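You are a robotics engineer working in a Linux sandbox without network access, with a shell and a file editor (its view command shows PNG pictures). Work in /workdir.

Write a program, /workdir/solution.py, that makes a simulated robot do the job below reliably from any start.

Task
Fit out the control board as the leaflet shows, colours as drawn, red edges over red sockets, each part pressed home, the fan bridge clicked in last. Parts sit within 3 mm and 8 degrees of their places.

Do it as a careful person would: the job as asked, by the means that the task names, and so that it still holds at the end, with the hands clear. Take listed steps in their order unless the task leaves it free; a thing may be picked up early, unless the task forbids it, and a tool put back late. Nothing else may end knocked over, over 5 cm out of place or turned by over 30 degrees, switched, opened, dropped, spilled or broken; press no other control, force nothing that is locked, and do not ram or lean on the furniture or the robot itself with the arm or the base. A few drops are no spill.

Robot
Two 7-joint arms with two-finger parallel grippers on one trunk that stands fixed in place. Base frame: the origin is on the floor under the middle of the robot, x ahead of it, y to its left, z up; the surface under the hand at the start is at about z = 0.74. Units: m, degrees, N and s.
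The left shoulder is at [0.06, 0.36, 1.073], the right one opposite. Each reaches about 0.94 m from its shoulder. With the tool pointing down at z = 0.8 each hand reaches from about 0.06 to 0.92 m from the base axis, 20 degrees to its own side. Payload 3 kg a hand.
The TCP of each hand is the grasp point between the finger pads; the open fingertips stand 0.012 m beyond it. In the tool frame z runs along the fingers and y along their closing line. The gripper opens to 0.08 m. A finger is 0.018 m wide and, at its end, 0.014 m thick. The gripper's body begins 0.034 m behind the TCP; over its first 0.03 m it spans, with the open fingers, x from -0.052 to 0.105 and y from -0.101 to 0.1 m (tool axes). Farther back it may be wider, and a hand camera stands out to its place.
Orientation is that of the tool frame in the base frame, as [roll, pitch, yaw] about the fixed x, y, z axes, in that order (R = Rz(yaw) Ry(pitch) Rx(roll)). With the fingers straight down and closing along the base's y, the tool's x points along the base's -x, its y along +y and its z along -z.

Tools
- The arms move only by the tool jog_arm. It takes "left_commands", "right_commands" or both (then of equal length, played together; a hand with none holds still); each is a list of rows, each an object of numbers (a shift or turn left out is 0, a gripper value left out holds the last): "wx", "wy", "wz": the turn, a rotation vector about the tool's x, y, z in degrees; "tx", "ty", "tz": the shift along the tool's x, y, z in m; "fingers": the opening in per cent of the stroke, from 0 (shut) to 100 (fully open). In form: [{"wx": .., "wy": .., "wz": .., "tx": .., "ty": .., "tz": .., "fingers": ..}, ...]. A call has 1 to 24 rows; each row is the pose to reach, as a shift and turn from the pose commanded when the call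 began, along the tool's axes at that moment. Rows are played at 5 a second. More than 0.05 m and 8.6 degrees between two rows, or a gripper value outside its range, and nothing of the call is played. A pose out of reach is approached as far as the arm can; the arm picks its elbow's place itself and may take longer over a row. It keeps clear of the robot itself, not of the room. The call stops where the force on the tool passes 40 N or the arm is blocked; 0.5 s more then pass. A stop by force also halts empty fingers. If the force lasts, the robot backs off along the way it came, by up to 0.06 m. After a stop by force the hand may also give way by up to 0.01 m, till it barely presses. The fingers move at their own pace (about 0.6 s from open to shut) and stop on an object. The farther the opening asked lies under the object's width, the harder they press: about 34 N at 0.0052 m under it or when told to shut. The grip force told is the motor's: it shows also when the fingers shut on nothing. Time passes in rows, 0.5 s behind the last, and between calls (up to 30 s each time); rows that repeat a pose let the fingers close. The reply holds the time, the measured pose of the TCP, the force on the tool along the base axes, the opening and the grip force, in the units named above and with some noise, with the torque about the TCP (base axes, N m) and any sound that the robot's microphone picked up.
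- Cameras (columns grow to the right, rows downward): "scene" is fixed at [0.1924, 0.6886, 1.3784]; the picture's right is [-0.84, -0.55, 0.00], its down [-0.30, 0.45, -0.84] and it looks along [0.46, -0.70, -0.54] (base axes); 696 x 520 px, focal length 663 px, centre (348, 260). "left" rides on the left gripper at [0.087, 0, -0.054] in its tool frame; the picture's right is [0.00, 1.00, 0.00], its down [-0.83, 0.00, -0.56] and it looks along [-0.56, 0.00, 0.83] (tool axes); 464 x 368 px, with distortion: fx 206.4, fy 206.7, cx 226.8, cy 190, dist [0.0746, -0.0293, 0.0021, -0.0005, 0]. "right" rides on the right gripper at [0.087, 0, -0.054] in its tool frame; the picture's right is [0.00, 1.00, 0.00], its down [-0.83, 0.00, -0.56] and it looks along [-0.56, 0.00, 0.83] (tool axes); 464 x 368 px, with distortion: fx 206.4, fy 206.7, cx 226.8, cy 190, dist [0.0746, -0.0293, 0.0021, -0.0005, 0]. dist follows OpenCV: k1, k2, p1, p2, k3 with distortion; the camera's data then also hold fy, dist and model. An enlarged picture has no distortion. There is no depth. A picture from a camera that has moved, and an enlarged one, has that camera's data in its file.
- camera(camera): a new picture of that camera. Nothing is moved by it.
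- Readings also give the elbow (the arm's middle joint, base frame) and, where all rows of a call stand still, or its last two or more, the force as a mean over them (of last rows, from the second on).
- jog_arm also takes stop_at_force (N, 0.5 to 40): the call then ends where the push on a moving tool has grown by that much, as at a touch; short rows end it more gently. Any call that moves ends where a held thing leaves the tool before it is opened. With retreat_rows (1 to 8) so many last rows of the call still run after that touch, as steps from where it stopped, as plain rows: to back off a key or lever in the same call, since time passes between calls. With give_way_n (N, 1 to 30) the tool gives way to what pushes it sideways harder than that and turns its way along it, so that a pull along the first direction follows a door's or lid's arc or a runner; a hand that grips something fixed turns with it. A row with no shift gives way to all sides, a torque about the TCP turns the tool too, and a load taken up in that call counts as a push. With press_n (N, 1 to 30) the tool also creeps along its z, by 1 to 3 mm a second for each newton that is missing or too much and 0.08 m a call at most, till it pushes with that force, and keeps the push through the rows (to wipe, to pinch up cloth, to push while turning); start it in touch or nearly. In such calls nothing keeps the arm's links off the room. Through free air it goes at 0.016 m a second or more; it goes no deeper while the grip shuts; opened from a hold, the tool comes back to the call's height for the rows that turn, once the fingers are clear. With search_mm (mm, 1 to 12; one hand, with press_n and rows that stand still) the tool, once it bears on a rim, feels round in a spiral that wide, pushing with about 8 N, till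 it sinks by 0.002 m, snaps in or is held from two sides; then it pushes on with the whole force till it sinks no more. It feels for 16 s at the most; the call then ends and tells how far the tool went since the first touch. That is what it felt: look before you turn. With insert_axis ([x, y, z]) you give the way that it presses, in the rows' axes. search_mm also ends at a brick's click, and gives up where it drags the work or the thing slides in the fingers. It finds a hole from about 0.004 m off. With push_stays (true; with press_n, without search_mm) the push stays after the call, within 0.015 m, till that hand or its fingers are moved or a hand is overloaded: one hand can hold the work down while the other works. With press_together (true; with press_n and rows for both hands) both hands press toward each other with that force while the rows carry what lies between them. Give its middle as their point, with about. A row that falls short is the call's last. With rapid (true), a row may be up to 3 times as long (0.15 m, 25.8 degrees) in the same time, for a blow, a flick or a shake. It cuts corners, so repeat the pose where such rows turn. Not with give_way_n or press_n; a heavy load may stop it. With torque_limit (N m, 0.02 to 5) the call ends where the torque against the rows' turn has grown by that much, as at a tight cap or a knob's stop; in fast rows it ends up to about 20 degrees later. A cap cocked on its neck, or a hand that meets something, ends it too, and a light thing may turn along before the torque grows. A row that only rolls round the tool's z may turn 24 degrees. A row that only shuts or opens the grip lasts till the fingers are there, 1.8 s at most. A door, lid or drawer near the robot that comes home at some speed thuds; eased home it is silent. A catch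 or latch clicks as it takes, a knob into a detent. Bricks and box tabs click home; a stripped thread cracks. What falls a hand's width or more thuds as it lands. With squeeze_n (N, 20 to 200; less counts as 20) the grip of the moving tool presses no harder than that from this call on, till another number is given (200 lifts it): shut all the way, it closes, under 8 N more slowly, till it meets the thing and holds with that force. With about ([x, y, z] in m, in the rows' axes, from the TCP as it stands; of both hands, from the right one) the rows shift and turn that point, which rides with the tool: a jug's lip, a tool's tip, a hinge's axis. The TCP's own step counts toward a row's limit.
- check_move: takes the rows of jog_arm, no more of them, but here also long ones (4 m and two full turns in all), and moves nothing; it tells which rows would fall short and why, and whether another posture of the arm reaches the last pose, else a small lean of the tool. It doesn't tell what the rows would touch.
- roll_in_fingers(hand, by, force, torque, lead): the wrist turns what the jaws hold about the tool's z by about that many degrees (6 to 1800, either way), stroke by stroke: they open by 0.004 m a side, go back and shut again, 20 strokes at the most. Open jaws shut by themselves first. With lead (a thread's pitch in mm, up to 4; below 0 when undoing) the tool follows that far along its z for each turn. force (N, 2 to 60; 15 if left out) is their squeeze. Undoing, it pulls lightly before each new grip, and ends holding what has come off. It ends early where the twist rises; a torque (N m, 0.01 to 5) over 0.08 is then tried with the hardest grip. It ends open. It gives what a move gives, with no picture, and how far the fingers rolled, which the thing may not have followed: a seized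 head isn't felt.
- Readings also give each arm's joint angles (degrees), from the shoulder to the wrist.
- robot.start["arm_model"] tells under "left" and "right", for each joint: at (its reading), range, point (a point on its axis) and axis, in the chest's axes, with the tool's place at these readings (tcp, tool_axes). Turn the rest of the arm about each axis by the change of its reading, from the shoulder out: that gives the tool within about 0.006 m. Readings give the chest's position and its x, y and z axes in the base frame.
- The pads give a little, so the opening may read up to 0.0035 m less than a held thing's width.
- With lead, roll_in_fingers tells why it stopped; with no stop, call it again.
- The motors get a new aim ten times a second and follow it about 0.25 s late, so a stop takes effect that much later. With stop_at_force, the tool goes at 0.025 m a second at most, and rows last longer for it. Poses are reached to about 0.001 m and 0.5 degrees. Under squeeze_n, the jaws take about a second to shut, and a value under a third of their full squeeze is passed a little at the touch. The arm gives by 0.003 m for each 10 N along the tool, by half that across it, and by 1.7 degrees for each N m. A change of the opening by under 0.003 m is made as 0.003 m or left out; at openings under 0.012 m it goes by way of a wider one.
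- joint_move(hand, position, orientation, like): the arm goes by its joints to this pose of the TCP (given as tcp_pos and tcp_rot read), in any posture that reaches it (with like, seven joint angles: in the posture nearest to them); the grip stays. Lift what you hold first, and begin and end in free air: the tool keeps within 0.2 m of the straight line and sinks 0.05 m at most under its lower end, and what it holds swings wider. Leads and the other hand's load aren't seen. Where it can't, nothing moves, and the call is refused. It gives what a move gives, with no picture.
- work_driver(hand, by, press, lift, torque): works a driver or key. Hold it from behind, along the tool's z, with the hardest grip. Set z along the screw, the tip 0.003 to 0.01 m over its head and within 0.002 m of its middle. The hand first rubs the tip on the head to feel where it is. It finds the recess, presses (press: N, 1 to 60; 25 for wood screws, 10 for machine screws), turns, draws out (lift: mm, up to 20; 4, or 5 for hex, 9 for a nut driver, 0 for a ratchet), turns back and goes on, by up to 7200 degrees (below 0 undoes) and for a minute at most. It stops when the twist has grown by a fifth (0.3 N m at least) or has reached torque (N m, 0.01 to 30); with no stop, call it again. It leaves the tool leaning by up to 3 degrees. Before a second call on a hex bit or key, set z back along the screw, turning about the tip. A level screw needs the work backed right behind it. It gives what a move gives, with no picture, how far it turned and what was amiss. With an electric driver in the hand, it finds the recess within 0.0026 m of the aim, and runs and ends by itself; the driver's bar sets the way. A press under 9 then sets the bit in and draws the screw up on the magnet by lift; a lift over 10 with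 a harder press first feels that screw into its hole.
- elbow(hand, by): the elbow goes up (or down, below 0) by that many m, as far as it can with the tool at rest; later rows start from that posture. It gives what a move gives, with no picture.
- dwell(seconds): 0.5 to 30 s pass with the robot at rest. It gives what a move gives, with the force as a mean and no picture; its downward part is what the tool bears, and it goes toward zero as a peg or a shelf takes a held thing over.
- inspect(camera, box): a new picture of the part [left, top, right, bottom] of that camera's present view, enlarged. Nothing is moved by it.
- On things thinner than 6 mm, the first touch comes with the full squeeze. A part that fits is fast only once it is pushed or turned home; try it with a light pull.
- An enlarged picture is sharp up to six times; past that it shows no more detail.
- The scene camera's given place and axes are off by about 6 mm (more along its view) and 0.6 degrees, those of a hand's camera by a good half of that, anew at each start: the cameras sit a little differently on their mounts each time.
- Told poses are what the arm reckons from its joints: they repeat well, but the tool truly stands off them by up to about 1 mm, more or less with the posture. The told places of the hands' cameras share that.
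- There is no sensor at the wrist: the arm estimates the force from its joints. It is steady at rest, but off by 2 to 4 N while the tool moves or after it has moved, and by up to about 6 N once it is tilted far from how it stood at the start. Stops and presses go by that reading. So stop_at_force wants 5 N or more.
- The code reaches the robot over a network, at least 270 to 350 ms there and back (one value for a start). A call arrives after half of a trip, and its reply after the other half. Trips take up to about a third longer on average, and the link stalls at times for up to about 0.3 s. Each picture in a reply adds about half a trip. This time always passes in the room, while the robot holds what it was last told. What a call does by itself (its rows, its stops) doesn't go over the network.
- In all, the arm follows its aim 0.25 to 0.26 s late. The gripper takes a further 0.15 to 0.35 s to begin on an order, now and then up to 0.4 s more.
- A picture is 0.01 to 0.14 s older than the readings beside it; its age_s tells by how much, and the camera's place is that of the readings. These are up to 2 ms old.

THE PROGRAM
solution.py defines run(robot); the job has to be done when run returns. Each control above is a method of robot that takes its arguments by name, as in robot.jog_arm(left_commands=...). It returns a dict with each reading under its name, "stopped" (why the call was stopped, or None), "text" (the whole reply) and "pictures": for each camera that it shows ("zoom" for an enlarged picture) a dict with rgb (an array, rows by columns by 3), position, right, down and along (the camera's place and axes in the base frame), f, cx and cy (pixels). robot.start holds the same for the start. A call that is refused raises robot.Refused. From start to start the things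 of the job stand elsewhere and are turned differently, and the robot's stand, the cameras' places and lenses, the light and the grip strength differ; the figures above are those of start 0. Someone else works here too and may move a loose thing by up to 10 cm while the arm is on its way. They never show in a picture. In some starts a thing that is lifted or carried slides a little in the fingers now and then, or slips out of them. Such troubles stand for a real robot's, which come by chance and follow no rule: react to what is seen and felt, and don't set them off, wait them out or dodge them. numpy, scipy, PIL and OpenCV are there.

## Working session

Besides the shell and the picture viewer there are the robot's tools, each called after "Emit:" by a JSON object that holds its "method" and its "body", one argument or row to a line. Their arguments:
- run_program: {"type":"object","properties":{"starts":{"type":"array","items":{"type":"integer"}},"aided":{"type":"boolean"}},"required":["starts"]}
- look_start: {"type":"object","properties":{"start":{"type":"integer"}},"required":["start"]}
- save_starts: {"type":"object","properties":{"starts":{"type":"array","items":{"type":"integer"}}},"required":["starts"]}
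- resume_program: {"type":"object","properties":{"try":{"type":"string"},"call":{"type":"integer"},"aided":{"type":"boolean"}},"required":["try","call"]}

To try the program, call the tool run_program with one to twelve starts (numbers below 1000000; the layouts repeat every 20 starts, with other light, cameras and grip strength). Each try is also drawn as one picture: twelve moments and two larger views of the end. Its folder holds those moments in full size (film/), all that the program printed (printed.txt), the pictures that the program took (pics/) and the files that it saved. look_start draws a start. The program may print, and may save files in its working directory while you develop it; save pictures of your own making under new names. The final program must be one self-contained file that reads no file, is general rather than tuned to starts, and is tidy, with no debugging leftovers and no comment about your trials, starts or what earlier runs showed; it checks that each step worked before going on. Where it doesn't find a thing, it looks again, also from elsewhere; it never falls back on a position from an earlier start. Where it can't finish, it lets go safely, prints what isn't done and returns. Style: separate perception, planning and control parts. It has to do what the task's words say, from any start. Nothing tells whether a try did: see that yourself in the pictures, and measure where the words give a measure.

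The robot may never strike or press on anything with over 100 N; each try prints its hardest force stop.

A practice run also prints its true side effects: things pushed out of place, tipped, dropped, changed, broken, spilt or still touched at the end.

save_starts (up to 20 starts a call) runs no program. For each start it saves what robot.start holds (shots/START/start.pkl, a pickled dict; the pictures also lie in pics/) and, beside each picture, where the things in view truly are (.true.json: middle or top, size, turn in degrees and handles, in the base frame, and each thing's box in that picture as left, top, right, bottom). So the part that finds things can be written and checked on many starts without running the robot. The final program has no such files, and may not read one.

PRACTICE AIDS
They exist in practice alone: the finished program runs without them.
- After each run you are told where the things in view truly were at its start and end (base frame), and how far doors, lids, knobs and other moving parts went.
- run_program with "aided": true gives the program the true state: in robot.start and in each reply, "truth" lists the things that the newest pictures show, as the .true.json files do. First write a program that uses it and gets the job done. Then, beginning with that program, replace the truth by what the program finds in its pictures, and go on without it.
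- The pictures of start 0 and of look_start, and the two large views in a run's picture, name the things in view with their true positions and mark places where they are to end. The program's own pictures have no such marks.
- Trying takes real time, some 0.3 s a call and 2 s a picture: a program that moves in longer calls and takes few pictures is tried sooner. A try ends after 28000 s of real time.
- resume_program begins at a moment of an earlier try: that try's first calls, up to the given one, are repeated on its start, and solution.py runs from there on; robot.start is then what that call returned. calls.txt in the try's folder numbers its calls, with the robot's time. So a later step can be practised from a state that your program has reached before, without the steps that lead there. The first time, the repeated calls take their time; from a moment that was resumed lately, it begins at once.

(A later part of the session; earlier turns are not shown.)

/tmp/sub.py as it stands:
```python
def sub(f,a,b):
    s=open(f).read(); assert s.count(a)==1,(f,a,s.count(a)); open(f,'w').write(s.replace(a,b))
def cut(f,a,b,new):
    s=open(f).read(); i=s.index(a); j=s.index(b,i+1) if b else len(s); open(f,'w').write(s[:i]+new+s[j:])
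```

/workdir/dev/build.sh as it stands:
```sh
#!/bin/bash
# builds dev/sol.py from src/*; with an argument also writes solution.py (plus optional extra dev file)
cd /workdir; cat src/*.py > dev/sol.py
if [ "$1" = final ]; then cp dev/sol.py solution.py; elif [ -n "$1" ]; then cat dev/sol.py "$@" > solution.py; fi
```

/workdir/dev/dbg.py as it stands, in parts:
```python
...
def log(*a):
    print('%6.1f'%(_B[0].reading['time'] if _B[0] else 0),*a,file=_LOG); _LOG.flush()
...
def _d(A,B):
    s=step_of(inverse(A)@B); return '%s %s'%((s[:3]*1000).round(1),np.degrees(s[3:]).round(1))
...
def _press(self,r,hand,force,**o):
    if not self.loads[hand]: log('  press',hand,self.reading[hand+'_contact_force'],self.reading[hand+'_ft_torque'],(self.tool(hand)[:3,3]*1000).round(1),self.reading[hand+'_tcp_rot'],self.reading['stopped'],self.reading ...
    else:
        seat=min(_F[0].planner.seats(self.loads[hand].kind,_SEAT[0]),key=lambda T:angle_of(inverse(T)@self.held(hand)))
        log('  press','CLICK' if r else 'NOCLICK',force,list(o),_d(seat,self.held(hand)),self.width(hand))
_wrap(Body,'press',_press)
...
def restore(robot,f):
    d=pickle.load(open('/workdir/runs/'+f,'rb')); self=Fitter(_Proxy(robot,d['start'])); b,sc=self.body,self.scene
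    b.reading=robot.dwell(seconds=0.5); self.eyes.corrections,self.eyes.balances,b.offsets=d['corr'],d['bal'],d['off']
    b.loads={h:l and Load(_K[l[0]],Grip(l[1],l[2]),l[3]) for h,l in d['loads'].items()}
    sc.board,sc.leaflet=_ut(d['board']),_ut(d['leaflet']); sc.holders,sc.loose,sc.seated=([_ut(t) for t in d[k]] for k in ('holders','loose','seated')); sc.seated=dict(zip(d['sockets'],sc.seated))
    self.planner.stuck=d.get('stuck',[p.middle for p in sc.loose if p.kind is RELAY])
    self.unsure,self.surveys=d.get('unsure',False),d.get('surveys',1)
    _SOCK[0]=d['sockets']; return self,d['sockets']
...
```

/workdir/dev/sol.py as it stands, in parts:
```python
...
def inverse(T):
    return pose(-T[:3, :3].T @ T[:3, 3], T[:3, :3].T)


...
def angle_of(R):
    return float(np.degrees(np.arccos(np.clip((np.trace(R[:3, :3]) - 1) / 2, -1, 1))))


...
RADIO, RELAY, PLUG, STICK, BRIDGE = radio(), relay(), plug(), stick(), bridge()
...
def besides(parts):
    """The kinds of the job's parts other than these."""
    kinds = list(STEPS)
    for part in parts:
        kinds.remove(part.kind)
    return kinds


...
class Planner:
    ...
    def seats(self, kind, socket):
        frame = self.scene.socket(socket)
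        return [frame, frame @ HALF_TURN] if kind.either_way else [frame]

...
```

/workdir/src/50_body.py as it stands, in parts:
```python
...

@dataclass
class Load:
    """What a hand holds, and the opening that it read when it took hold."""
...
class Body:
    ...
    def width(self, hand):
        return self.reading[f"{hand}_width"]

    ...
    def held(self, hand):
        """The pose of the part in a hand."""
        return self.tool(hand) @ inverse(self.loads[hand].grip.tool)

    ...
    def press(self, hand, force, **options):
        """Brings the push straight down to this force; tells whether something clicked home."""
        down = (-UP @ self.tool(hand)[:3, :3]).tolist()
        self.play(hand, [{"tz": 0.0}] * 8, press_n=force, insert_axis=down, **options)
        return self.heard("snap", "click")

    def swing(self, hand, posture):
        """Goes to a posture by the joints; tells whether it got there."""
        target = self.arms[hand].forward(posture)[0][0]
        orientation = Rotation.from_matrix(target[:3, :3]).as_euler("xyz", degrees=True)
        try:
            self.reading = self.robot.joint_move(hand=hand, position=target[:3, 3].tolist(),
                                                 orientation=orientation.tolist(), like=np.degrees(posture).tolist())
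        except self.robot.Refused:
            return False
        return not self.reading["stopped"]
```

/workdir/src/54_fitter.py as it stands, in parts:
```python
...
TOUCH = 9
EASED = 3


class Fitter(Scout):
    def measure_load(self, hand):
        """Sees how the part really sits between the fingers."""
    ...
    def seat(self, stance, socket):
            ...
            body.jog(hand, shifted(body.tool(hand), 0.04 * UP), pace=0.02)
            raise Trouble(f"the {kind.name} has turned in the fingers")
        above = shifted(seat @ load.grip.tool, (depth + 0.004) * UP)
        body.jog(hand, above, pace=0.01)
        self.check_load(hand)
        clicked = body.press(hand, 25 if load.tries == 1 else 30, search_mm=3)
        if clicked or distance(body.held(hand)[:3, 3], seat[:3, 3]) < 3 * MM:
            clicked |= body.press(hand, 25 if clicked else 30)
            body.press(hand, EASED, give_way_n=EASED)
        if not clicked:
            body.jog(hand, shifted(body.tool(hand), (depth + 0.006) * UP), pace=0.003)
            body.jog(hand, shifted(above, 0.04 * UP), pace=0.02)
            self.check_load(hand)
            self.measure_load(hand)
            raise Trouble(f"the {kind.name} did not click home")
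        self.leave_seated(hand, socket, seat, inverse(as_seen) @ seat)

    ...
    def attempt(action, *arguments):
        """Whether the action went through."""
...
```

Emit:
{"method": "resume_program", "body": {
  "try": "039_start300",
  "call": 464,
  "aided": true
}}

```text
start 300: the program ran to its end; ended at 1221 s after 43 calls; force stops 0; side effects: none; picture: runs/043_start300/film.png
truly, at the start (base frame, m): stepper driver middle [0.81, 0.308, 0.749], turned 140.0 degrees; terminal plug middle [0.711, 0.244, 0.751], turned 55.0 degrees; relay middle [0.71, 0.125, 0.762], turned -131.0 degrees; stepper driver middle [0.508, 0.162, 0.749], turned -142.0 degrees; terminal plug middle [0.538, -0.042, 0.747], turned -77.0 degrees; stepper driver middle [0.587, 0.025, 0.749], turned -85.0 degrees; blade fuse middle [0.57, -0.216, 0.756], turned -86.0 degrees; stepper driver middle [0.738, -0.17, 0.752], turned -94.0 degrees; firmware stick middle [0.578, -0.319, 0.766], turned -86.0 degrees; radio module middle [0.674, -0.393, 0.75], turned -67.0 degrees; blade fuse middle [0.63, -0.263, 0.756], turned -86.0 degrees; fan bridge middle [0.808, -0.375, 0.763], turned -89.0 degrees; parts holder middle [0.665, 0.168, 0.746], turned -88.0 degrees; parts holder middle [0.602, -0.265, 0.748], turned -86.0 degrees; leaflet middle [0.889, -0.022, 0.873], turned -95.0 degrees
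truly, at the end (base frame, m): stepper driver middle [0.725, -0.066, 0.771], turned -90.0 degrees; terminal plug middle [0.71, 0.245, 0.751], turned 56.0 degrees; relay middle [0.683, 0.012, 0.775], turned 90.0 degrees; stepper driver middle [0.725, -0.002, 0.771], turned -91.0 degrees; terminal plug middle [0.538, -0.042, 0.747], turned -77.0 degrees; stepper driver middle [0.725, -0.034, 0.771], turned -91.0 degrees; blade fuse middle [0.57, -0.216, 0.756], turned -86.0 degrees; stepper driver middle [0.725, -0.098, 0.771], turned -90.0 degrees; firmware stick middle [0.578, -0.319, 0.766], turned -86.0 degrees; radio module middle [0.681, -0.09, 0.769], turned -90.0 degrees; blade fuse middle [0.63, -0.263, 0.756], turned -86.0 degrees; fan bridge middle [0.808, -0.375, 0.763], turned -89.0 degrees; parts holder middle [0.602, -0.265, 0.748], turned -86.0 degrees
```

```bash
cd /workdir; cat runs/$(ls -t runs | head -1)/log.txt | cut -c1-200
```

```text
1131.4 PUT right [358.  -6.  19.]
1155.2    play right {'stop_at_force': 6} ["stopped in row 7 (right hand): the force on the tool changed by as much as was asked; the commanded pose now lies on the row's line, as far along as t"] [-0
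1155.2    jog short right [ 1.3 -0.3 -1.8] [-0.1  0.  -0.1]
1170.3   identify o001_id relay [360.  -9.  16.] T err [-0.9  0.7 -0.1] tilt 0/0
1170.3 PICK relay right w21.9 lean0 own0 m1.25 at [ 0.   0.  25.9] close [-1.  0.  0.]
1180.2   conf OK o002 s0.94 c0.99 [-0.   0.3  0.3] [-0.3 -0.2 -0.1] T err [-0.6  0.7  0.2] tilt 0/0
1185.5    shut right 0.0211
1185.5   closed right 0.0211 45.2 [-0.3, 0.4, 0.2]
1188.7   hand OK o003 s0.95 c0.95 [-0.3  0.   0.6] [-0.1  0.   0.1] T err [-1.6  0.2  0.8] tilt 0/0
1188.7 SEAT right 5
1196.3   hand OK o004 s0.82 c0.94 [-0.  -0.6  0.3] [-0.3  0.1  0. ] T err [-1.4  0.4  0.3] tilt 0/0
1196.3   board o005_board [-0.8 -0.2  0.1] [ 0.   0.1 -0. ] s0.84
1207.6   press CLICK 25 ['search_mm'] [-0.3 -0.6  0.2] [-0.2  0.2  0.3] 0.0211
1210.1   press NOCLICK 25 [] [-0.4 -0.5  0.1] [-0.2  0.2  0.3] 0.0211
1212.6   press NOCLICK 3 ['give_way_n'] [-0.3 -0.5  0.3] [0.8 0.7 0.3] 0.0211
1216.0   conf OK o006 s0.87 c0.99 [ 0.4 -1.3  2.4] [0.5 0.4 0.3] T err [-2.6  0.7  2.4] tilt 1/1
1220.9 END real 460
```

```bash
cd /workdir; dev/build.sh dev/dbg.py
```

```text
(no output)
```

Emit:
{"method": "run_program", "body": {
  "starts": [340,360,321,322,324,326,327,328,329,330,331,337],
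  "aided": true
}}

```text
start 340: the program ran to its end; ended at 1432 s after 653 calls; force stops 1, the hardest at 40 N; side effects: none; picture: runs/044_start340/film.png
truly, at the start (base frame, m): stepper driver middle [0.81, 0.308, 0.749], turned 140.0 degrees; terminal plug middle [0.711, 0.244, 0.751], turned 55.0 degrees; relay middle [0.71, 0.125, 0.762], turned -131.0 degrees; stepper driver middle [0.508, 0.162, 0.749], turned -142.0 degrees; terminal plug middle [0.538, -0.042, 0.747], turned -77.0 degrees; stepper driver middle [0.587, 0.025, 0.749], turned -85.0 degrees; blade fuse middle [0.57, -0.216, 0.756], turned -86.0 degrees; stepper driver middle [0.738, -0.17, 0.752], turned -94.0 degrees; firmware stick middle [0.578, -0.319, 0.766], turned -86.0 degrees; radio module middle [0.674, -0.393, 0.75], turned -67.0 degrees; blade fuse middle [0.63, -0.263, 0.756], turned -86.0 degrees; fan bridge middle [0.808, -0.375, 0.763], turned -89.0 degrees; parts holder middle [0.602, -0.265, 0.748], turned -86.0 degrees; parts holder middle [0.665, 0.168, 0.746], turned -88.0 degrees; leaflet middle [0.889, -0.022, 0.873], turned -95.0 degrees
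truly, at the end (base frame, m): stepper driver middle [0.725, -0.066, 0.771], turned -90.0 degrees; terminal plug middle [0.633, -0.012, 0.77], turned -90.0 degrees; relay middle [0.683, 0.012, 0.775], turned 90.0 degrees; stepper driver middle [0.725, -0.002, 0.771], turned -90.0 degrees; terminal plug middle [0.633, 0.026, 0.77], turned -90.0 degrees; stepper driver middle [0.725, -0.034, 0.771], turned -90.0 degrees; blade fuse middle [0.636, -0.092, 0.77], turned -90.0 degrees; stepper driver middle [0.725, -0.098, 0.771], turned -90.0 degrees; firmware stick middle [0.655, -0.131, 0.781], turned -90.0 degrees; radio module middle [0.681, -0.09, 0.769], turned -90.0 degrees; blade fuse middle [0.636, -0.054, 0.77], turned -90.0 degrees; fan bridge middle [0.725, -0.05, 0.781], turned -90.0 degrees; parts holder middle [0.602, -0.265, 0.748], turned -86.0 degrees
Trouble: the blue stepper driver did not click home.
Trouble: the blue stepper driver did not click home.
Trouble: the gold stepper driver has shifted in the fingers.
Trouble: the relay is stuck in its holder.
Trouble: the relay did not click home.
Trouble: the terminal plug slipped out of the fingers.
All parts are fitted.

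start 360: the program ran to its end; ended at 1465 s after 684 calls; force stops 0; side effects: none; picture: runs/044_start360/film.png
truly, at the start (base frame, m): stepper driver middle [0.81, 0.308, 0.749], turned 140.0 degrees; terminal plug middle [0.711, 0.244, 0.751], turned 55.0 degrees; relay middle [0.71, 0.125, 0.762], turned -131.0 degrees; stepper driver middle [0.508, 0.162, 0.749], turned -142.0 degrees; terminal plug middle [0.538, -0.042, 0.747], turned -77.0 degrees; stepper driver middle [0.587, 0.025, 0.749], turned -85.0 degrees; blade fuse middle [0.57, -0.216, 0.756], turned -86.0 degrees; stepper driver middle [0.738, -0.17, 0.752], turned -94.0 degrees; firmware stick middle [0.578, -0.319, 0.766], turned -86.0 degrees; radio module middle [0.674, -0.393, 0.75], turned -67.0 degrees; blade fuse middle [0.63, -0.263, 0.756], turned -86.0 degrees; fan bridge middle [0.808, -0.375, 0.763], turned -89.0 degrees; parts holder middle [0.602, -0.265, 0.748], turned -86.0 degrees; parts holder middle [0.665, 0.168, 0.746], turned -88.0 degrees
truly, at the end (base frame, m): stepper driver middle [0.725, -0.066, 0.771], turned -90.0 degrees; terminal plug middle [0.632, -0.012, 0.77], turned -90.0 degrees; relay middle [0.683, 0.012, 0.775], turned -90.0 degrees; stepper driver middle [0.725, -0.002, 0.771], turned -90.0 degrees; terminal plug middle [0.633, 0.026, 0.77], turned -90.0 degrees; stepper driver middle [0.725, -0.034, 0.771], turned -90.0 degrees; blade fuse middle [0.636, -0.092, 0.77], turned -90.0 degrees; stepper driver middle [0.725, -0.098, 0.771], turned -90.0 degrees; firmware stick middle [0.655, -0.131, 0.781], turned -90.0 degrees; radio module middle [0.681, -0.09, 0.769], turned -90.0 degrees; blade fuse middle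 [0.636, -0.054, 0.77], turned -91.0 degrees; fan bridge middle [0.725, -0.05, 0.781], turned -90.0 degrees; parts holder middle [0.602, -0.265, 0.748], turned -86.0 degrees
Trouble: the blue stepper driver slipped out of the fingers.
Trouble: the blue stepper driver has shifted in the fingers.
Trouble: the relay is stuck in its holder.
Trouble: the relay slipped out of the fingers.
Trouble: the relay has shifted in the fingers.
All parts are fitted.

start 321: the program ran to its end; ended at 1138 s after 563 calls; force stops 0; side effects: none; picture: runs/044_start321/film.png
truly, at the start (base frame, m): stepper driver middle [0.334, 0.055, 0.749], turned 124.0 degrees; terminal plug middle [0.618, 0.158, 0.747], turned -36.0 degrees; relay middle [0.689, 0.341, 0.748], turned 33.0 degrees; stepper driver middle [0.475, 0.177, 0.753], turned 169.0 degrees; terminal plug middle [0.417, -0.044, 0.747], turned -38.0 degrees; stepper driver middle [0.641, 0.104, 0.749], turned -106.0 degrees; blade fuse middle [0.369, -0.25, 0.756], turned -67.0 degrees; stepper driver middle [0.409, -0.137, 0.749], turned -156.0 degrees; firmware stick middle [0.411, -0.345, 0.766], turned -67.0 degrees; radio module middle [0.46, -0.338, 0.754], turned -67.0 degrees; blade fuse middle [0.441, -0.275, 0.756], turned -67.0 degrees; fan bridge middle [0.746, -0.242, 0.763], turned 159.0 degrees; parts holder middle [0.416, -0.286, 0.748], turned -67.0 degrees; parts holder middle [0.503, 0.202, 0.746], turned -94.0 degrees; leaflet middle [0.779, 0.061, 0.873], turned -89.0 degrees
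truly, at the end (base frame, m): stepper driver middle [0.575, -0.066, 0.771], turned -90.0 degrees; terminal plug middle [0.483, -0.012, 0.77], turned -90.0 degrees; relay middle [0.533, 0.012, 0.775], turned 90.0 degrees; stepper driver middle [0.575, -0.034, 0.771], turned -90.0 degrees; terminal plug middle [0.483, 0.026, 0.77], turned -90.0 degrees; stepper driver middle [0.575, -0.098, 0.771], turned -90.0 degrees; blade fuse middle [0.486, -0.092, 0.77], turned -90.0 degrees; stepper driver middle [0.575, -0.002, 0.771], turned -90.0 degrees; firmware stick middle [0.505, -0.131, 0.78], turned -90.0 degrees; radio module middle [0.531, -0.09, 0.769], turned -90.0 degrees; blade fuse middle [0.486, -0.054, 0.77], turned -90.0 degrees; fan bridge middle [0.575, -0.05, 0.781], turned -90.0 degrees; parts holder middle [0.416, -0.286, 0.748], turned -67.0 degrees; parts holder middle [0.503, 0.201, 0.746], turned -94.0 degrees
Trouble: the blue stepper driver did not click home.
All parts are fitted.

start 322: the program ran to its end; ended at 1091 s after 534 calls; force stops 0; side effects: none; picture: runs/044_start322/film.png
truly, at the start (base frame, m): stepper driver middle [0.474, 0.074, 0.749], turned -102.0 degrees; terminal plug middle [0.717, 0.179, 0.747], turned -19.0 degrees; relay middle [0.472, -0.133, 0.748], turned 44.0 degrees; stepper driver middle [0.738, 0.04, 0.749], turned -114.0 degrees; terminal plug middle [0.765, 0.158, 0.747], turned 42.0 degrees; stepper driver middle [0.762, -0.16, 0.749], turned -42.0 degrees; blade fuse middle [0.55, -0.359, 0.756], turned -118.0 degrees; stepper driver middle [0.565, -0.474, 0.753], turned 130.0 degrees; firmware stick middle [0.502, -0.45, 0.766], turned -118.0 degrees; radio module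 middle [0.604, -0.029, 0.753], turned -132.0 degrees; blade fuse middle [0.575, -0.431, 0.756], turned -118.0 degrees; fan bridge middle [0.762, -0.45, 0.763], turned 82.0 degrees; parts holder middle [0.551, -0.418, 0.748], turned -118.0 degrees; parts holder middle [0.615, 0.085, 0.746], turned -90.0 degrees
truly, at the end (base frame, m): stepper driver middle [0.675, -0.166, 0.771], turned -90.0 degrees; terminal plug middle [0.583, -0.074, 0.77], turned -89.0 degrees; relay middle [0.633, -0.088, 0.775], turned 90.0 degrees; stepper driver middle [0.675, -0.198, 0.771], turned -90.0 degrees; terminal plug middle [0.583, -0.112, 0.77], turned -90.0 degrees; stepper driver middle [0.675, -0.134, 0.772], turned -90.0 degrees; blade fuse middle [0.586, -0.192, 0.77], turned -90.0 degrees; stepper driver middle [0.675, -0.102, 0.771], turned -90.0 degrees; firmware stick middle [0.605, -0.231, 0.781], turned -89.0 degrees; radio module middle [0.631, -0.19, 0.769], turned -90.0 degrees; blade fuse middle [0.586, -0.154, 0.77], turned -90.0 degrees; fan bridge middle [0.675, -0.15, 0.781], turned 90.0 degrees; parts holder middle [0.551, -0.417, 0.748], turned -118.0 degrees; folded teal t-shirt middle [0.643, 0.538, 0.769], turned -89.0 degrees; folded teal t-shirt middle [0.65, 0.541, 0.749], turned -91.0 degrees
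Trouble: the blue stepper driver has shifted in the fingers.
Trouble: the relay has shifted in the fingers.
All parts are fitted.

start 324: the program ran to its end; ended at 1099 s after 514 calls; force stops 0; side effects: none; picture: runs/044_start324/film.png
truly, at the start (base frame, m): stepper driver middle [0.369, 0.056, 0.749], turned -60.0 degrees; terminal plug middle [0.373, -0.151, 0.747], turned -54.0 degrees; relay middle [0.29, -0.156, 0.748], turned -21.0 degrees; stepper driver middle [0.317, 0.094, 0.749], turned 5.0 degrees; terminal plug middle [0.465, 0.082, 0.747], turned -140.0 degrees; stepper driver middle [0.344, 0.287, 0.749], turned 101.0 degrees; blade fuse middle [0.333, -0.25, 0.756], turned -80.0 degrees; stepper driver middle [0.274, -0.075, 0.749], turned -155.0 degrees; firmware stick middle [0.351, -0.352, 0.766], turned -80.0 degrees; radio module middle [0.376, -0.067, 0.75], turned 114.0 degrees; blade fuse middle [0.397, -0.291, 0.756], turned -80.0 degrees; fan bridge middle [0.496, -0.304, 0.763], turned -94.0 degrees; parts holder middle [0.465, 0.185, 0.746], turned -90.0 degrees; leaflet middle [0.714, -0.104, 0.873], turned -90.0 degrees; parts holder middle [0.369, -0.296, 0.748], turned -80.0 degrees
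truly, at the end (base frame, m): stepper driver middle [0.525, -0.066, 0.771], turned -90.0 degrees; terminal plug middle [0.433, 0.026, 0.77], turned -90.0 degrees; relay middle [0.483, 0.012, 0.775], turned 90.0 degrees; stepper driver middle [0.525, -0.002, 0.771], turned -90.0 degrees; terminal plug middle [0.433, -0.012, 0.77], turned -90.0 degrees; stepper driver middle [0.525, -0.098, 0.771], turned -90.0 degrees; blade fuse middle [0.436, -0.092, 0.77], turned -90.0 degrees; stepper driver middle [0.525, -0.034, 0.771], turned -89.0 degrees; firmware stick middle [0.455, -0.131, 0.781], turned -90.0 degrees; radio module middle [0.481, -0.09, 0.769], turned -90.0 degrees; blade fuse middle [0.436, -0.054, 0.77], turned -90.0 degrees; fan bridge middle [0.525, -0.05, 0.781], turned -90.0 degrees; parts holder middle [0.369, -0.296, 0.748], turned -80.0 degrees; folded teal t-shirt middle [0.493, 0.638, 0.769], turned -89.0 degrees; parts holder middle [0.465, 0.185, 0.746], turned -90.0 degrees; folded teal t-shirt middle [0.5, 0.641, 0.749], turned -91.0 degrees
Trouble: the terminal plug has shifted in the fingers.
Trouble: the terminal plug did not click home.
Trouble: the terminal plug has shifted in the fingers.
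All parts are fitted.

start 326: the program ran to its end; ended at 1089 s after 543 calls; force stops 0; side effects: none; picture: runs/044_start326/film.png
truly, at the start (base frame, m): stepper driver middle [0.588, 0.158, 0.751], turned 91.0 degrees; terminal plug middle [0.653, 0.048, 0.747], turned -28.0 degrees; relay middle [0.436, -0.15, 0.748], turned 91.0 degrees; stepper driver middle [0.655, 0.163, 0.749], turned 24.0 degrees; terminal plug middle [0.467, -0.103, 0.747], turned -126.0 degrees; stepper driver middle [0.681, -0.125, 0.749], turned -120.0 degrees; blade fuse middle [0.492, -0.354, 0.756], turned -94.0 degrees; stepper driver middle [0.417, -0.242, 0.749], turned -38.0 degrees; firmware stick middle [0.485, -0.458, 0.766], turned -94.0 degrees; radio module middle [0.399, -0.403, 0.75], turned -128.0 degrees; blade fuse middle [0.545, -0.41, 0.756], turned -94.0 degrees; fan bridge middle [0.645, -0.435, 0.763], turned -100.0 degrees; parts holder middle [0.517, -0.408, 0.748], turned -94.0 degrees; parts holder middle [0.533, 0.069, 0.746], turned -89.0 degrees; leaflet middle [0.859, -0.097, 0.873], turned -105.0 degrees
truly, at the end (base frame, m): stepper driver middle [0.625, -0.166, 0.771], turned -90.0 degrees; terminal plug middle [0.533, -0.074, 0.77], turned -90.0 degrees; relay middle [0.583, -0.088, 0.775], turned 90.0 degrees; stepper driver middle [0.625, -0.102, 0.771], turned -90.0 degrees; terminal plug middle [0.533, -0.112, 0.77], turned -90.0 degrees; stepper driver middle [0.625, -0.198, 0.771], turned -90.0 degrees; blade fuse middle [0.536, -0.192, 0.77], turned -89.0 degrees; stepper driver middle [0.625, -0.134, 0.771], turned -90.0 degrees; firmware stick middle [0.555, -0.231, 0.78], turned -90.0 degrees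; radio module middle [0.581, -0.19, 0.769], turned -89.0 degrees; blade fuse middle [0.536, -0.154, 0.77], turned -90.0 degrees; fan bridge middle [0.625, -0.15, 0.781], turned -90.0 degrees; parts holder middle [0.517, -0.408, 0.748], turned -94.0 degrees
Trouble: the blue stepper driver has shifted in the fingers.
Trouble: the terminal plug does not show where it was.
All parts are fitted.

start 327: the program ran to its end; ended at 1072 s after 510 calls; force stops 0; side effects: none; picture: runs/044_start327/film.png
truly, at the start (base frame, m): stepper driver middle [0.527, 0.196, 0.749], turned -75.0 degrees; terminal plug middle [0.384, -0.222, 0.747], turned -173.0 degrees; relay middle [0.325, -0.187, 0.748], turned -135.0 degrees; stepper driver middle [0.351, -0.092, 0.749], turned 167.0 degrees; terminal plug middle [0.604, 0.111, 0.747], turned -56.0 degrees; stepper driver middle [0.351, -0.023, 0.749], turned -101.0 degrees; blade fuse middle [0.387, -0.333, 0.756], turned -90.0 degrees; stepper driver middle [0.476, -0.47, 0.749], turned 5.0 degrees; firmware stick middle [0.387, -0.437, 0.766], turned -90.0 degrees; radio module middle [0.342, -0.258, 0.75], turned 104.0 degrees; blade fuse middle [0.443, -0.385, 0.756], turned -90.0 degrees; fan bridge middle [0.541, -0.352, 0.763], turned 82.0 degrees; leaflet middle [0.743, -0.172, 0.873], turned -77.0 degrees; parts holder middle [0.415, -0.385, 0.748], turned -90.0 degrees; parts holder middle [0.465, 0.085, 0.746], turned -90.0 degrees
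truly, at the end (base frame, m): stepper driver middle [0.525, -0.166, 0.771], turned -90.0 degrees; terminal plug middle [0.433, -0.074, 0.77], turned -90.0 degrees; relay middle [0.483, -0.088, 0.775], turned 90.0 degrees; stepper driver middle [0.525, -0.198, 0.771], turned -90.0 degrees; terminal plug middle [0.432, -0.112, 0.77], turned -90.0 degrees; stepper driver middle [0.525, -0.102, 0.771], turned -90.0 degrees; blade fuse middle [0.436, -0.192, 0.77], turned -89.0 degrees; stepper driver middle [0.525, -0.134, 0.771], turned -90.0 degrees; firmware stick middle [0.455, -0.231, 0.78], turned -90.0 degrees; radio module middle [0.481, -0.19, 0.769], turned -89.0 degrees; blade fuse middle [0.436, -0.154, 0.77], turned -90.0 degrees; fan bridge middle [0.525, -0.15, 0.781], turned 90.0 degrees; parts holder middle [0.416, -0.384, 0.748], turned -90.0 degrees; parts holder middle [0.465, 0.085, 0.746], turned -90.0 degrees
All parts are fitted.

start 328: the program ran to its end; ended at 1154 s after 563 calls; force stops 0; side effects: none; picture: runs/044_start328/film.png
truly, at the start (base frame, m): stepper driver middle [0.385, 0.13, 0.749], turned 4.0 degrees; terminal plug middle [0.658, 0.158, 0.747], turned -19.0 degrees; relay middle [0.443, -0.015, 0.748], turned 160.0 degrees; stepper driver middle [0.473, 0.04, 0.749], turned 10.0 degrees; terminal plug middle [0.709, 0.257, 0.747], turned -177.0 degrees; stepper driver middle [0.462, 0.164, 0.749], turned 150.0 degrees; blade fuse middle [0.401, -0.211, 0.756], turned -75.0 degrees; stepper driver middle [0.567, -0.478, 0.749], turned 165.0 degrees; firmware stick middle [0.428, -0.312, 0.766], turned -75.0 degrees; radio module middle [0.436, -0.13, 0.75], turned 163.0 degrees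; blade fuse middle [0.469, -0.247, 0.756], turned -75.0 degrees; fan bridge middle [0.692, -0.382, 0.763], turned 2.0 degrees; parts holder middle [0.565, 0.185, 0.746], turned -90.0 degrees; parts holder middle [0.441, -0.254, 0.748], turned -75.0 degrees; leaflet middle [0.805, -0.059, 0.873], turned -83.0 degrees
truly, at the end (base frame, m): stepper driver middle [0.625, -0.066, 0.771], turned -90.0 degrees; terminal plug middle [0.533, -0.012, 0.77], turned -90.0 degrees; relay middle [0.583, 0.012, 0.775], turned 90.0 degrees; stepper driver middle [0.625, -0.034, 0.771], turned -90.0 degrees; terminal plug middle [0.533, 0.026, 0.77], turned -90.0 degrees; stepper driver middle [0.625, -0.098, 0.771], turned -90.0 degrees; blade fuse middle [0.536, -0.092, 0.77], turned -91.0 degrees; stepper driver middle [0.625, -0.002, 0.771], turned -90.0 degrees; firmware stick middle [0.555, -0.131, 0.78], turned -90.0 degrees; radio module middle [0.581, -0.09, 0.769], turned -90.0 degrees; blade fuse middle [0.536, -0.054, 0.77], turned -89.0 degrees; fan bridge middle [0.625, -0.05, 0.781], turned 90.0 degrees; parts holder middle [0.441, -0.254, 0.748], turned -75.0 degrees; parts holder middle [0.565, 0.185, 0.746], turned -90.0 degrees; folded teal t-shirt middle [0.593, 0.638, 0.769], turned -89.0 degrees; folded teal t-shirt middle [0.6, 0.641, 0.749], turned -91.0 degrees
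Trouble: the terminal plug slipped out of the fingers.
All parts are fitted.

start 329: the program ran to its end; ended at 1081 s after 532 calls; force stops 0; side effects: none; picture: runs/044_start329/film.png
truly, at the start (base frame, m): stepper driver middle [0.767, 0.1, 0.749], turned 51.0 degrees; terminal plug middle [0.609, 0.098, 0.749], turned 85.0 degrees; relay middle [0.507, -0.144, 0.748], turned 92.0 degrees; stepper driver middle [0.481, 0.21, 0.749], turned 147.0 degrees; terminal plug middle [0.667, 0.205, 0.751], turned 70.0 degrees; stepper driver middle [0.548, -0.03, 0.749], turned -166.0 degrees; blade fuse middle [0.63, -0.283, 0.756], turned -90.0 degrees; stepper driver middle [0.684, -0.212, 0.749], turned -52.0 degrees; firmware stick middle [0.63, -0.387, 0.766], turned -90.0 degrees; radio module middle [0.696, 0.121, 0.75], turned 160.0 degrees; blade fuse middle [0.686, -0.336, 0.756], turned -90.0 degrees; fan bridge middle [0.846, -0.269, 0.763], turned -1.0 degrees; parts holder middle [0.605, 0.186, 0.746], turned -101.0 degrees; parts holder middle [0.658, -0.336, 0.748], turned -90.0 degrees
truly, at the end (base frame, m): stepper driver middle [0.725, -0.066, 0.771], turned -90.0 degrees; terminal plug middle [0.633, -0.012, 0.77], turned -89.0 degrees; relay middle [0.683, 0.012, 0.775], turned 90.0 degrees; stepper driver middle [0.725, -0.098, 0.771], turned -90.0 degrees; terminal plug middle [0.633, 0.026, 0.77], turned -89.0 degrees; stepper driver middle [0.725, -0.034, 0.771], turned -89.0 degrees; blade fuse middle [0.636, -0.092, 0.77], turned -89.0 degrees; stepper driver middle [0.725, -0.002, 0.771], turned -90.0 degrees; firmware stick middle [0.655, -0.131, 0.78], turned -90.0 degrees; radio module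 middle [0.681, -0.09, 0.769], turned -90.0 degrees; blade fuse middle [0.636, -0.054, 0.77], turned -90.0 degrees; fan bridge middle [0.725, -0.05, 0.781], turned 90.0 degrees; parts holder middle [0.658, -0.336, 0.748], turned -90.0 degrees; parts holder middle [0.605, 0.187, 0.746], turned -101.0 degrees
All parts are fitted.

start 330: the program ran to its end; ended at 1104 s after 536 calls; force stops 0; side effects: none; picture: runs/044_start330/film.png
truly, at the start (base frame, m): stepper driver middle [0.705, 0.16, 0.749], turned 5.0 degrees; terminal plug middle [0.548, 0.234, 0.747], turned -22.0 degrees; relay middle [0.551, 0.174, 0.752], turned 148.0 degrees; stepper driver middle [0.401, 0.014, 0.749], turned -106.0 degrees; terminal plug middle [0.454, 0.006, 0.747], turned 105.0 degrees; stepper driver middle [0.458, 0.198, 0.749], turned -144.0 degrees; blade fuse middle [0.42, -0.289, 0.756], turned -73.0 degrees; stepper driver middle [0.451, -0.196, 0.749], turned -148.0 degrees; firmware stick middle [0.45, -0.389, 0.766], turned -73.0 degrees; radio module middle [0.436, -0.138, 0.75], turned 13.0 degrees; blade fuse middle [0.489, -0.323, 0.756], turned -73.0 degrees; fan bridge middle [0.675, -0.465, 0.763], turned 123.0 degrees; parts holder middle [0.552, 0.115, 0.746], turned -90.0 degrees; parts holder middle [0.462, -0.331, 0.748], turned -73.0 degrees; leaflet middle [0.823, -0.1, 0.873], turned -90.0 degrees
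truly, at the end (base frame, m): stepper driver middle [0.625, -0.116, 0.771], turned -90.0 degrees; terminal plug middle [0.533, -0.024, 0.77], turned -90.0 degrees; relay middle [0.583, -0.038, 0.775], turned -90.0 degrees; stepper driver middle [0.625, -0.084, 0.771], turned -90.0 degrees; terminal plug middle [0.533, -0.062, 0.77], turned -90.0 degrees; stepper driver middle [0.625, -0.052, 0.771], turned -90.0 degrees; blade fuse middle [0.536, -0.141, 0.77], turned -90.0 degrees; stepper driver middle [0.625, -0.148, 0.771], turned -90.0 degrees; firmware stick middle [0.555, -0.181, 0.78], turned -90.0 degrees; radio module middle [0.581, -0.14, 0.769], turned -90.0 degrees; blade fuse middle [0.536, -0.104, 0.77], turned -90.0 degrees; fan bridge middle [0.625, -0.1, 0.781], turned -90.0 degrees; parts holder middle [0.462, -0.331, 0.748], turned -74.0 degrees; folded teal t-shirt middle [0.593, 0.588, 0.769], turned -89.0 degrees; folded teal t-shirt middle [0.6, 0.591, 0.749], turned -91.0 degrees; parts holder middle [0.552, 0.115, 0.746], turned -90.0 degrees
Trouble: the blue stepper driver does not show where it was.
Trouble: the blue stepper driver has shifted in the fingers.
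Trouble: the relay has shifted in the fingers.
All parts are fitted.

start 331: the program ran to its end; ended at 1059 s after 520 calls; force stops 0; side effects: none; picture: runs/044_start331/film.png
truly, at the start (base frame, m): stepper driver middle [0.523, -0.046, 0.749], turned -61.0 degrees; terminal plug middle [0.458, 0.047, 0.747], turned -138.0 degrees; relay middle [0.735, -0.004, 0.748], turned 178.0 degrees; stepper driver middle [0.592, 0.158, 0.753], turned 137.0 degrees; terminal plug middle [0.496, 0.147, 0.747], turned -142.0 degrees; stepper driver middle [0.657, 0.11, 0.749], turned -27.0 degrees; blade fuse middle [0.487, -0.199, 0.756], turned -112.0 degrees; stepper driver middle [0.636, -0.438, 0.749], turned -35.0 degrees; firmware stick middle [0.448, -0.295, 0.766], turned -112.0 degrees; radio module middle [0.488, -0.088, 0.75], turned -154.0 degrees; blade fuse middle [0.52, -0.268, 0.756], turned -112.0 degrees; fan bridge middle [0.656, -0.28, 0.763], turned -100.0 degrees; parts holder middle [0.636, 0.232, 0.746], turned -87.0 degrees; parts holder middle [0.494, -0.257, 0.748], turned -112.0 degrees
truly, at the end (base frame, m): stepper driver middle [0.675, -0.066, 0.771], turned -90.0 degrees; terminal plug middle [0.583, 0.026, 0.77], turned -90.0 degrees; relay middle [0.633, 0.012, 0.775], turned 90.0 degrees; stepper driver middle [0.675, -0.098, 0.771], turned -90.0 degrees; terminal plug middle [0.583, -0.012, 0.77], turned -90.0 degrees; stepper driver middle [0.675, -0.034, 0.771], turned -90.0 degrees; blade fuse middle [0.586, -0.092, 0.77], turned -90.0 degrees; stepper driver middle [0.675, -0.002, 0.771], turned -90.0 degrees; firmware stick middle [0.605, -0.131, 0.781], turned -90.0 degrees; radio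 module middle [0.631, -0.09, 0.77], turned -90.0 degrees; blade fuse middle [0.586, -0.054, 0.77], turned -89.0 degrees; fan bridge middle [0.675, -0.05, 0.781], turned -90.0 degrees; parts holder middle [0.493, -0.257, 0.748], turned -112.0 degrees; parts holder middle [0.636, 0.232, 0.746], turned -87.0 degrees; folded teal t-shirt middle [0.644, 0.638, 0.769], turned -89.0 degrees
Trouble: the blue stepper driver has shifted in the fingers.
All parts are fitted.

start 337: the program ran to its end; ended at 1157 s after 547 calls; force stops 0; side effects: none; picture: runs/044_start337/film.png
truly, at the start (base frame, m): stepper driver middle [0.705, 0.118, 0.749], turned -112.0 degrees; terminal plug middle [0.744, -0.136, 0.747], turned 9.0 degrees; relay middle [0.573, 0.215, 0.752], turned 73.0 degrees; stepper driver middle [0.506, 0.255, 0.749], turned 170.0 degrees; terminal plug middle [0.806, 0.241, 0.747], turned -17.0 degrees; stepper driver middle [0.536, 0.038, 0.749], turned -105.0 degrees; blade fuse middle [0.544, -0.244, 0.756], turned -92.0 degrees; stepper driver middle [0.432, -0.072, 0.749], turned -146.0 degrees; firmware stick middle [0.54, -0.348, 0.766], turned -92.0 degrees; radio module middle [0.439, -0.233, 0.75], turned 123.0 degrees; blade fuse middle [0.598, -0.298, 0.756], turned -92.0 degrees; fan bridge middle [0.714, -0.276, 0.763], turned 102.0 degrees; parts holder middle [0.615, 0.185, 0.746], turned -90.0 degrees; parts holder middle [0.57, -0.297, 0.748], turned -92.0 degrees; leaflet middle [0.895, -0.058, 0.873], turned -86.0 degrees
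truly, at the end (base frame, m): stepper driver middle [0.675, -0.066, 0.771], turned -89.0 degrees; terminal plug middle [0.583, -0.012, 0.77], turned -90.0 degrees; relay middle [0.633, 0.012, 0.775], turned 90.0 degrees; stepper driver middle [0.675, -0.002, 0.771], turned -90.0 degrees; terminal plug middle [0.583, 0.026, 0.77], turned -90.0 degrees; stepper driver middle [0.675, -0.098, 0.771], turned -90.0 degrees; blade fuse middle [0.586, -0.092, 0.77], turned -90.0 degrees; stepper driver middle [0.675, -0.034, 0.771], turned -91.0 degrees; firmware stick middle [0.605, -0.131, 0.781], turned -91.0 degrees; radio module middle [0.631, -0.09, 0.769], turned -90.0 degrees; blade fuse middle [0.586, -0.053, 0.77], turned -90.0 degrees; fan bridge middle [0.675, -0.05, 0.781], turned 90.0 degrees; parts holder middle [0.57, -0.297, 0.748], turned -92.0 degrees; parts holder middle [0.615, 0.185, 0.746], turned -90.0 degrees; folded teal t-shirt middle [0.643, 0.638, 0.769], turned -89.0 degrees
Trouble: the terminal plug has shifted in the fingers.
All parts are fitted.
```

```bash
cd /workdir; grep -n -B8 -A8 "passed\|40 N\|overload" runs/044_start340/log.txt | cut -c1-230 | head -60; echo; grep -A7 "SEAT .* [0-3]$" runs/044_start322/log.txt | grep "SEAT\|press\|conf\|play\|jog" | cut -c1-150
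```

```text
66- 489.6   hand OK o035 s0.70 c0.91 [-0.1 -0.2 -0. ] [-0.7  0.2  0.8] T err [-1.3  1.5 -1.4] tilt 1/1
67- 489.6   board o036_board [-0.2  0.6 -0.3] [ 0.  -0.1 -0.1] s0.74
68- 503.0   press CLICK 30 ['search_mm'] [-1.3 -0.2 -1.8] [-0.  -0.6  0.1] 0.0121
69- 505.5   press NOCLICK 25 [] [-1.4  0.2 -1.9] [ 0.2 -0.5  0.1] 0.0121
70- 507.9   press NOCLICK 3 ['give_way_n'] [-1.4  0.  -1.7] [0.8 0.1 0.2] 0.0121
71- 511.9   conf OK o037 s0.80 c0.97 [-0.3  0.2 -0.5] [ 1.   1.4 -0.6] T err [-1.1  0.1 -0.8] tilt 0/2
72- 511.9 PICK blue stepper driver right w22.7 lean22 own49 m-2.46 at [11.6 -4.4 12.6] close [-0.11 -0.93 -0.35]
73- 536.6   conf OK o038 s0.87 c0.94 [ 0.1 -0.3  0.4] [ 0.5 -0.7  0.2] T err [-0.8 -0.2  0.2] tilt 59/59
74: 542.5    play right {} ['stopped in row 2 (right hand): the force on the tool passed its limit at 40 N (the readings are from after the stop)'] [-0.5, -2.2, 1.7]
75- 542.5    shut right 0.0121
76- 542.5   closed right 0.0121 35.2 [-0.5, -2.2, 1.7]
77- 545.7   hand OK o039 s0.81 c0.96 [ 2.2  3.1 -0.1] [21.7 12.8 -2.3] T err [-1.9 -0.5 -0.2] tilt 49/49
78- 545.7 PUT right [283.  42.  25.]
79- 577.9   identify o040_id blue stepper driver [286.  51.  12.] T err [-1.4 -1.   0. ] tilt 0/2
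80- 577.9 PICK blue stepper driver right w12.2 lean2 own0 m1.24 at [ 0.   0.  18.7] close [-1.  0.  0.]
81- 583.9   conf OK o041 s0.92 c0.81 [ 0.5  0.4 -0.8] [-0.6 -0.1  0.1] T err [-1.8 -1.5 -0.8] tilt 0/2
82- 589.1    shut right 0.0112

 281.7 SEAT left 0
 304.4   press CLICK 25 ['search_mm'] [-0.8  1.5 -2. ] [-0.5  0.3  0.3] 0.011
 306.8   press NOCLICK 25 [] [-0.6  1.8 -2.2] [-0.4  0.2  0.3] 0.011
 309.3   press NOCLICK 3 ['give_way_n'] [-0.7  1.8 -2. ] [-0.  -0.3  0.3] 0.011
 312.9   conf OK o022 s0.84 c0.85 [ 0.1 -0.1  0.1] [-0.3  0.3 -0. ] T err [ 1.7  1.4 -0. ] tilt 0/1
 375.2 SEAT left 1
 392.8   press CLICK 25 ['search_mm'] [-0.5  0.7 -0.3] [ 1.4  0.5 -0.2] 0.012
 395.2   press NOCLICK 25 [] [-0.3  1.2 -0.7] [ 1.5  0.5 -0.2] 0.012
 397.7   press NOCLICK 3 ['give_way_n'] [-1.   0.4 -0.3] [ 2.6 -0.1 -0.2] 0.012
 400.9   conf OK o031 s0.69 c0.93 [-1.  -0.3  2.4] [ 1.4  1.8 -0.1] T err [1.7 2.1 1. ] tilt 2/3
 488.9 SEAT right 3
 511.0   press CLICK 25 ['search_mm'] [-0.  -0.4 -1.7] [0.7 0.4 0.6] 0.011
 513.4   press NOCLICK 25 [] [-0.1 -0.2 -1.9] [0.8 0.4 0.6] 0.011
 515.8   press NOCLICK 3 ['give_way_n'] [-0.1 -0.3 -1.7] [1.8 1.1 0.7] 0.011
 519.6   conf OK o042 s0.82 c0.86 [ 0.  -0.1  0.1] [-0.3  1.4  0.4] T err [ 1.8 -0.1 -0.6] tilt 1/1
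 570.8 SEAT right 2
 612.4   press CLICK 25 ['search_mm'] [-1.9  0.9 -2.4] [ 0.5 -1.1  0.3] 0.012
 614.8   press NOCLICK 25 [] [-1.9  1.1 -2.5] [ 0.6 -1.2  0.3] 0.012
 617.2   press NOCLICK 3 ['give_way_n'] [-1.8  1.  -2.4] [ 1.  -1.   0.3] 0.012
 621.1   conf OK o050 s0.80 c0.85 [-0.  -0.2  0.1] [ 0.7  1.4 -0.1] T err [ 1.7  0.4 -0.6] tilt 0/2
```

```bash
cd /workdir; for f in runs/044_*/log.txt; do awk -v f=$f '/SEAT/{s=$4} /press .* 3 \[/{p=NR; pl=$0} /jog short|WIDER|pop/ && NR<=p+3 && p>0 {print f, "sock",s, substr(pl,1,95), "|", substr($0,10,70)}' $f; done | sed 's/runs\///; s/\/log.txt//; s/ \+/ /g' | cut -c1-190; for f in runs/044_*/log.txt; do awk -v f=$f '/SEAT/{s=$4} /press .* 3 \[/{p=NR; pl=$0} /conf / && NR<=p+4 && p>0 {n=split($0,a,"tilt "); split(a[2],b,"/"); print s, b[1], f; p=0}' $f; done > /tmp/tilts; awk '{c[$1" "$2]++} END{for(k in c) print k, c[k]}' /tmp/tilts | sort -n -k1,1 -k2,2 | awk '{printf "%s:%s(%s) ", $1,$2,$3} END{print ""}'; grep -h "hardest\|FAIL\|REFUSED" runs/044_*/log.txt | cut -c1-160 | head -30; cat runs/044_start340/printed.txt | head
```

```text
044_start327 sock 3 498.6 press NOCLICK 3 ['give_way_n'] [-0.6 0.2 -0.2] [ 0. -0.9 0.5] 0.0109 | jog short left [1.8 1.4 4.4] [ 0.2 -0.5 0. ]
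044_start330 sock 0 298.6 press NOCLICK 3 ['give_way_n'] [-0.1 -0.1 -0.5] [ 1.7 0.6 -0.2] 0.0111 | jog short right [-2.3 1. 4.1] [ 0. -0. -0.1]
0:0(9) 0:1(3) 1:0(8) 1:1(2) 1:2(2) 2:0(8) 2:1(4) 3:0(9) 3:1(3) 4:0(9) 4:1(3) 5:0(5) 5:1(3) 5:2(4) 6:0(2) 6:1(5) 6:2(3) 6:3(1) 6:5(1) 7:0(1) 7:1(2) 7:2(2) 7:3(5) 7:4(1) 7:5(1) 8:0(11) 8:1(1) 9:0(10) 9:1(2) 10:0(6) 10:1(4) 10:2(2) 11:0(12) 
 732.4   conf FAIL o063 s0.00 c0.00 [0. 0. 0.] [ 0.  0. -0.] T err [-53.5 -39.5   0.3] tilt 90/90
 810.2    REFUSED it found no way there; nothing moved
 892.3    REFUSED it found no way there; nothing moved
 315.3   conf FAIL o022 s0.00 c0.10 [0. 0. 0.] [-0. -0.  0.] T err [-58.  -63.3  -0.1] tilt 106/106
1230.0    REFUSED it found no way there; nothing moved
1262.5    REFUSED it found no way there; nothing moved
Trouble: the blue stepper driver did not click home.
Trouble: the blue stepper driver did not click home.
Trouble: the gold stepper driver has shifted in the fingers.
Trouble: the relay is stuck in its holder.
Trouble: the relay did not click home.
Trouble: the terminal plug slipped out of the fingers.
All parts are fitted.
```

```bash
cd /workdir; python - <<'E'
import sys; sys.path.insert(0,'/tmp')
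from sub import *
f='src/54_fitter.py'
sub(f,'''            body.press(hand, EASED, give_way_n=EASED)
''','''            body.ease(hand)
''')
sub(f,'''EASED = 3
''','')
sub('src/50_body.py','''    def swing(self, hand, posture):
''','''    def ease(self, hand):
        """Takes the push off a pressed part, and any strain from the side that would drag a finger along it."""
        self.press(hand, EASED)
        if np.hypot(*self.reading[f"{hand}_contact_force"][:2]) > 3 * EASED:
            self.press(hand, EASED, give_way_n=EASED)

    def swing(self, hand, posture):
''')
sub('src/50_body.py','''@dataclass
class Load:''','''EASED = 3


@dataclass
class Load:''')
sub('dev/dbg.py',"_d(seat,self.held(hand)),self.width(hand))","_d(seat,self.held(hand)),self.width(hand),self.reading[hand+'_contact_force'] if force<5 else '')")
E
cat > dev/xb.py <<'E'
def _run(robot):
    fitter,sockets=restore(robot,'039_start317/st_1146.9.pkl'); b=fitter.body; _SEAT[0]=11
    b.press('right',30)
    b.ease('right')
    seat=min(fitter.planner.seats(BRIDGE,11),key=lambda T:angle_of(inverse(T)@b.held('right')))
    fitter.attempt(fitter.leave_seated,'right',11,seat,seat)
    log('left',[k.name for k in besides(fitter.scene.seated.values())],b.popped)
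E
dev/build.sh dev/dbg.py dev/xb.py
```

```text
(no output)
```

Emit:
{"method": "resume_program", "body": {
  "try": "039_start317",
  "call": 551,
  "aided": true
}}

```text
start 317: the program ran to its end; ended at 1190 s after 7 calls; force stops 0; side effects: none; picture: runs/045_start317/film.png
truly, at the start (base frame, m): stepper driver middle [0.705, 0.118, 0.749], turned -112.0 degrees; terminal plug middle [0.744, -0.136, 0.747], turned 9.0 degrees; relay middle [0.573, 0.215, 0.752], turned 73.0 degrees; stepper driver middle [0.506, 0.255, 0.749], turned 170.0 degrees; terminal plug middle [0.806, 0.241, 0.747], turned -17.0 degrees; stepper driver middle [0.536, 0.038, 0.749], turned -105.0 degrees; blade fuse middle [0.544, -0.244, 0.756], turned -92.0 degrees; stepper driver middle [0.432, -0.072, 0.749], turned -146.0 degrees; firmware stick middle [0.54, -0.348, 0.766], turned -92.0 degrees; radio module middle [0.439, -0.233, 0.75], turned 123.0 degrees; blade fuse middle [0.598, -0.298, 0.756], turned -92.0 degrees; fan bridge middle [0.714, -0.276, 0.763], turned 102.0 degrees; parts holder middle [0.615, 0.185, 0.746], turned -90.0 degrees; parts holder middle [0.57, -0.297, 0.748], turned -92.0 degrees
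truly, at the end (base frame, m): stepper driver middle [0.675, -0.066, 0.771], turned -90.0 degrees; terminal plug middle [0.583, -0.012, 0.77], turned -90.0 degrees; relay middle [0.633, 0.012, 0.775], turned 90.0 degrees; stepper driver middle [0.675, -0.002, 0.771], turned -90.0 degrees; terminal plug middle [0.583, 0.026, 0.77], turned -90.0 degrees; stepper driver middle [0.675, -0.098, 0.771], turned -90.0 degrees; blade fuse middle [0.586, -0.092, 0.77], turned -90.0 degrees; stepper driver middle [0.675, -0.034, 0.771], turned -90.0 degrees; firmware stick middle [0.605, -0.131, 0.78], turned -90.0 degrees; radio module middle [0.631, -0.09, 0.769], turned -90.0 degrees; blade fuse middle [0.586, -0.053, 0.77], turned -90.0 degrees; fan bridge middle [0.675, -0.05, 0.781], turned 90.0 degrees; leaflet middle [0.895, -0.058, 0.873], turned -86.0 degrees; parts holder middle [0.615, 0.186, 0.746], turned -90.0 degrees; parts holder middle [0.57, -0.298, 0.748], turned -92.0 degrees; folded teal t-shirt middle [0.643, 0.638, 0.769], turned -89.0 degrees
```

```bash
cd /workdir; cat runs/$(ls -t runs | head -1)/log.txt | cut -c1-200; dev/build.sh dev/dbg.py
```

```text
1180.2   press CLICK 30 [] [-0.5  0.4 -1.7] [-0.7 -0.4  2.7] 0.0413 
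1182.6   press NOCLICK 3 [] [-0.5  0.5 -1.6] [-0.7 -0.4  2.8] 0.0413 [14.7, 2.2, 2.7]
1185.0   press NOCLICK 3 ['give_way_n'] [-0.4  0.5 -1.6] [-0.4 -0.3  2.7] 0.0413 [0.1, -1.8, 2.6]
1188.9   conf OK o001 s0.91 c0.93 [-0.9  0.  -0.1] [0.  0.7 0.2] T err [-0.3 -1.7  1.6] tilt 0/1
1188.9 left [] False
1188.9 END real 15
```

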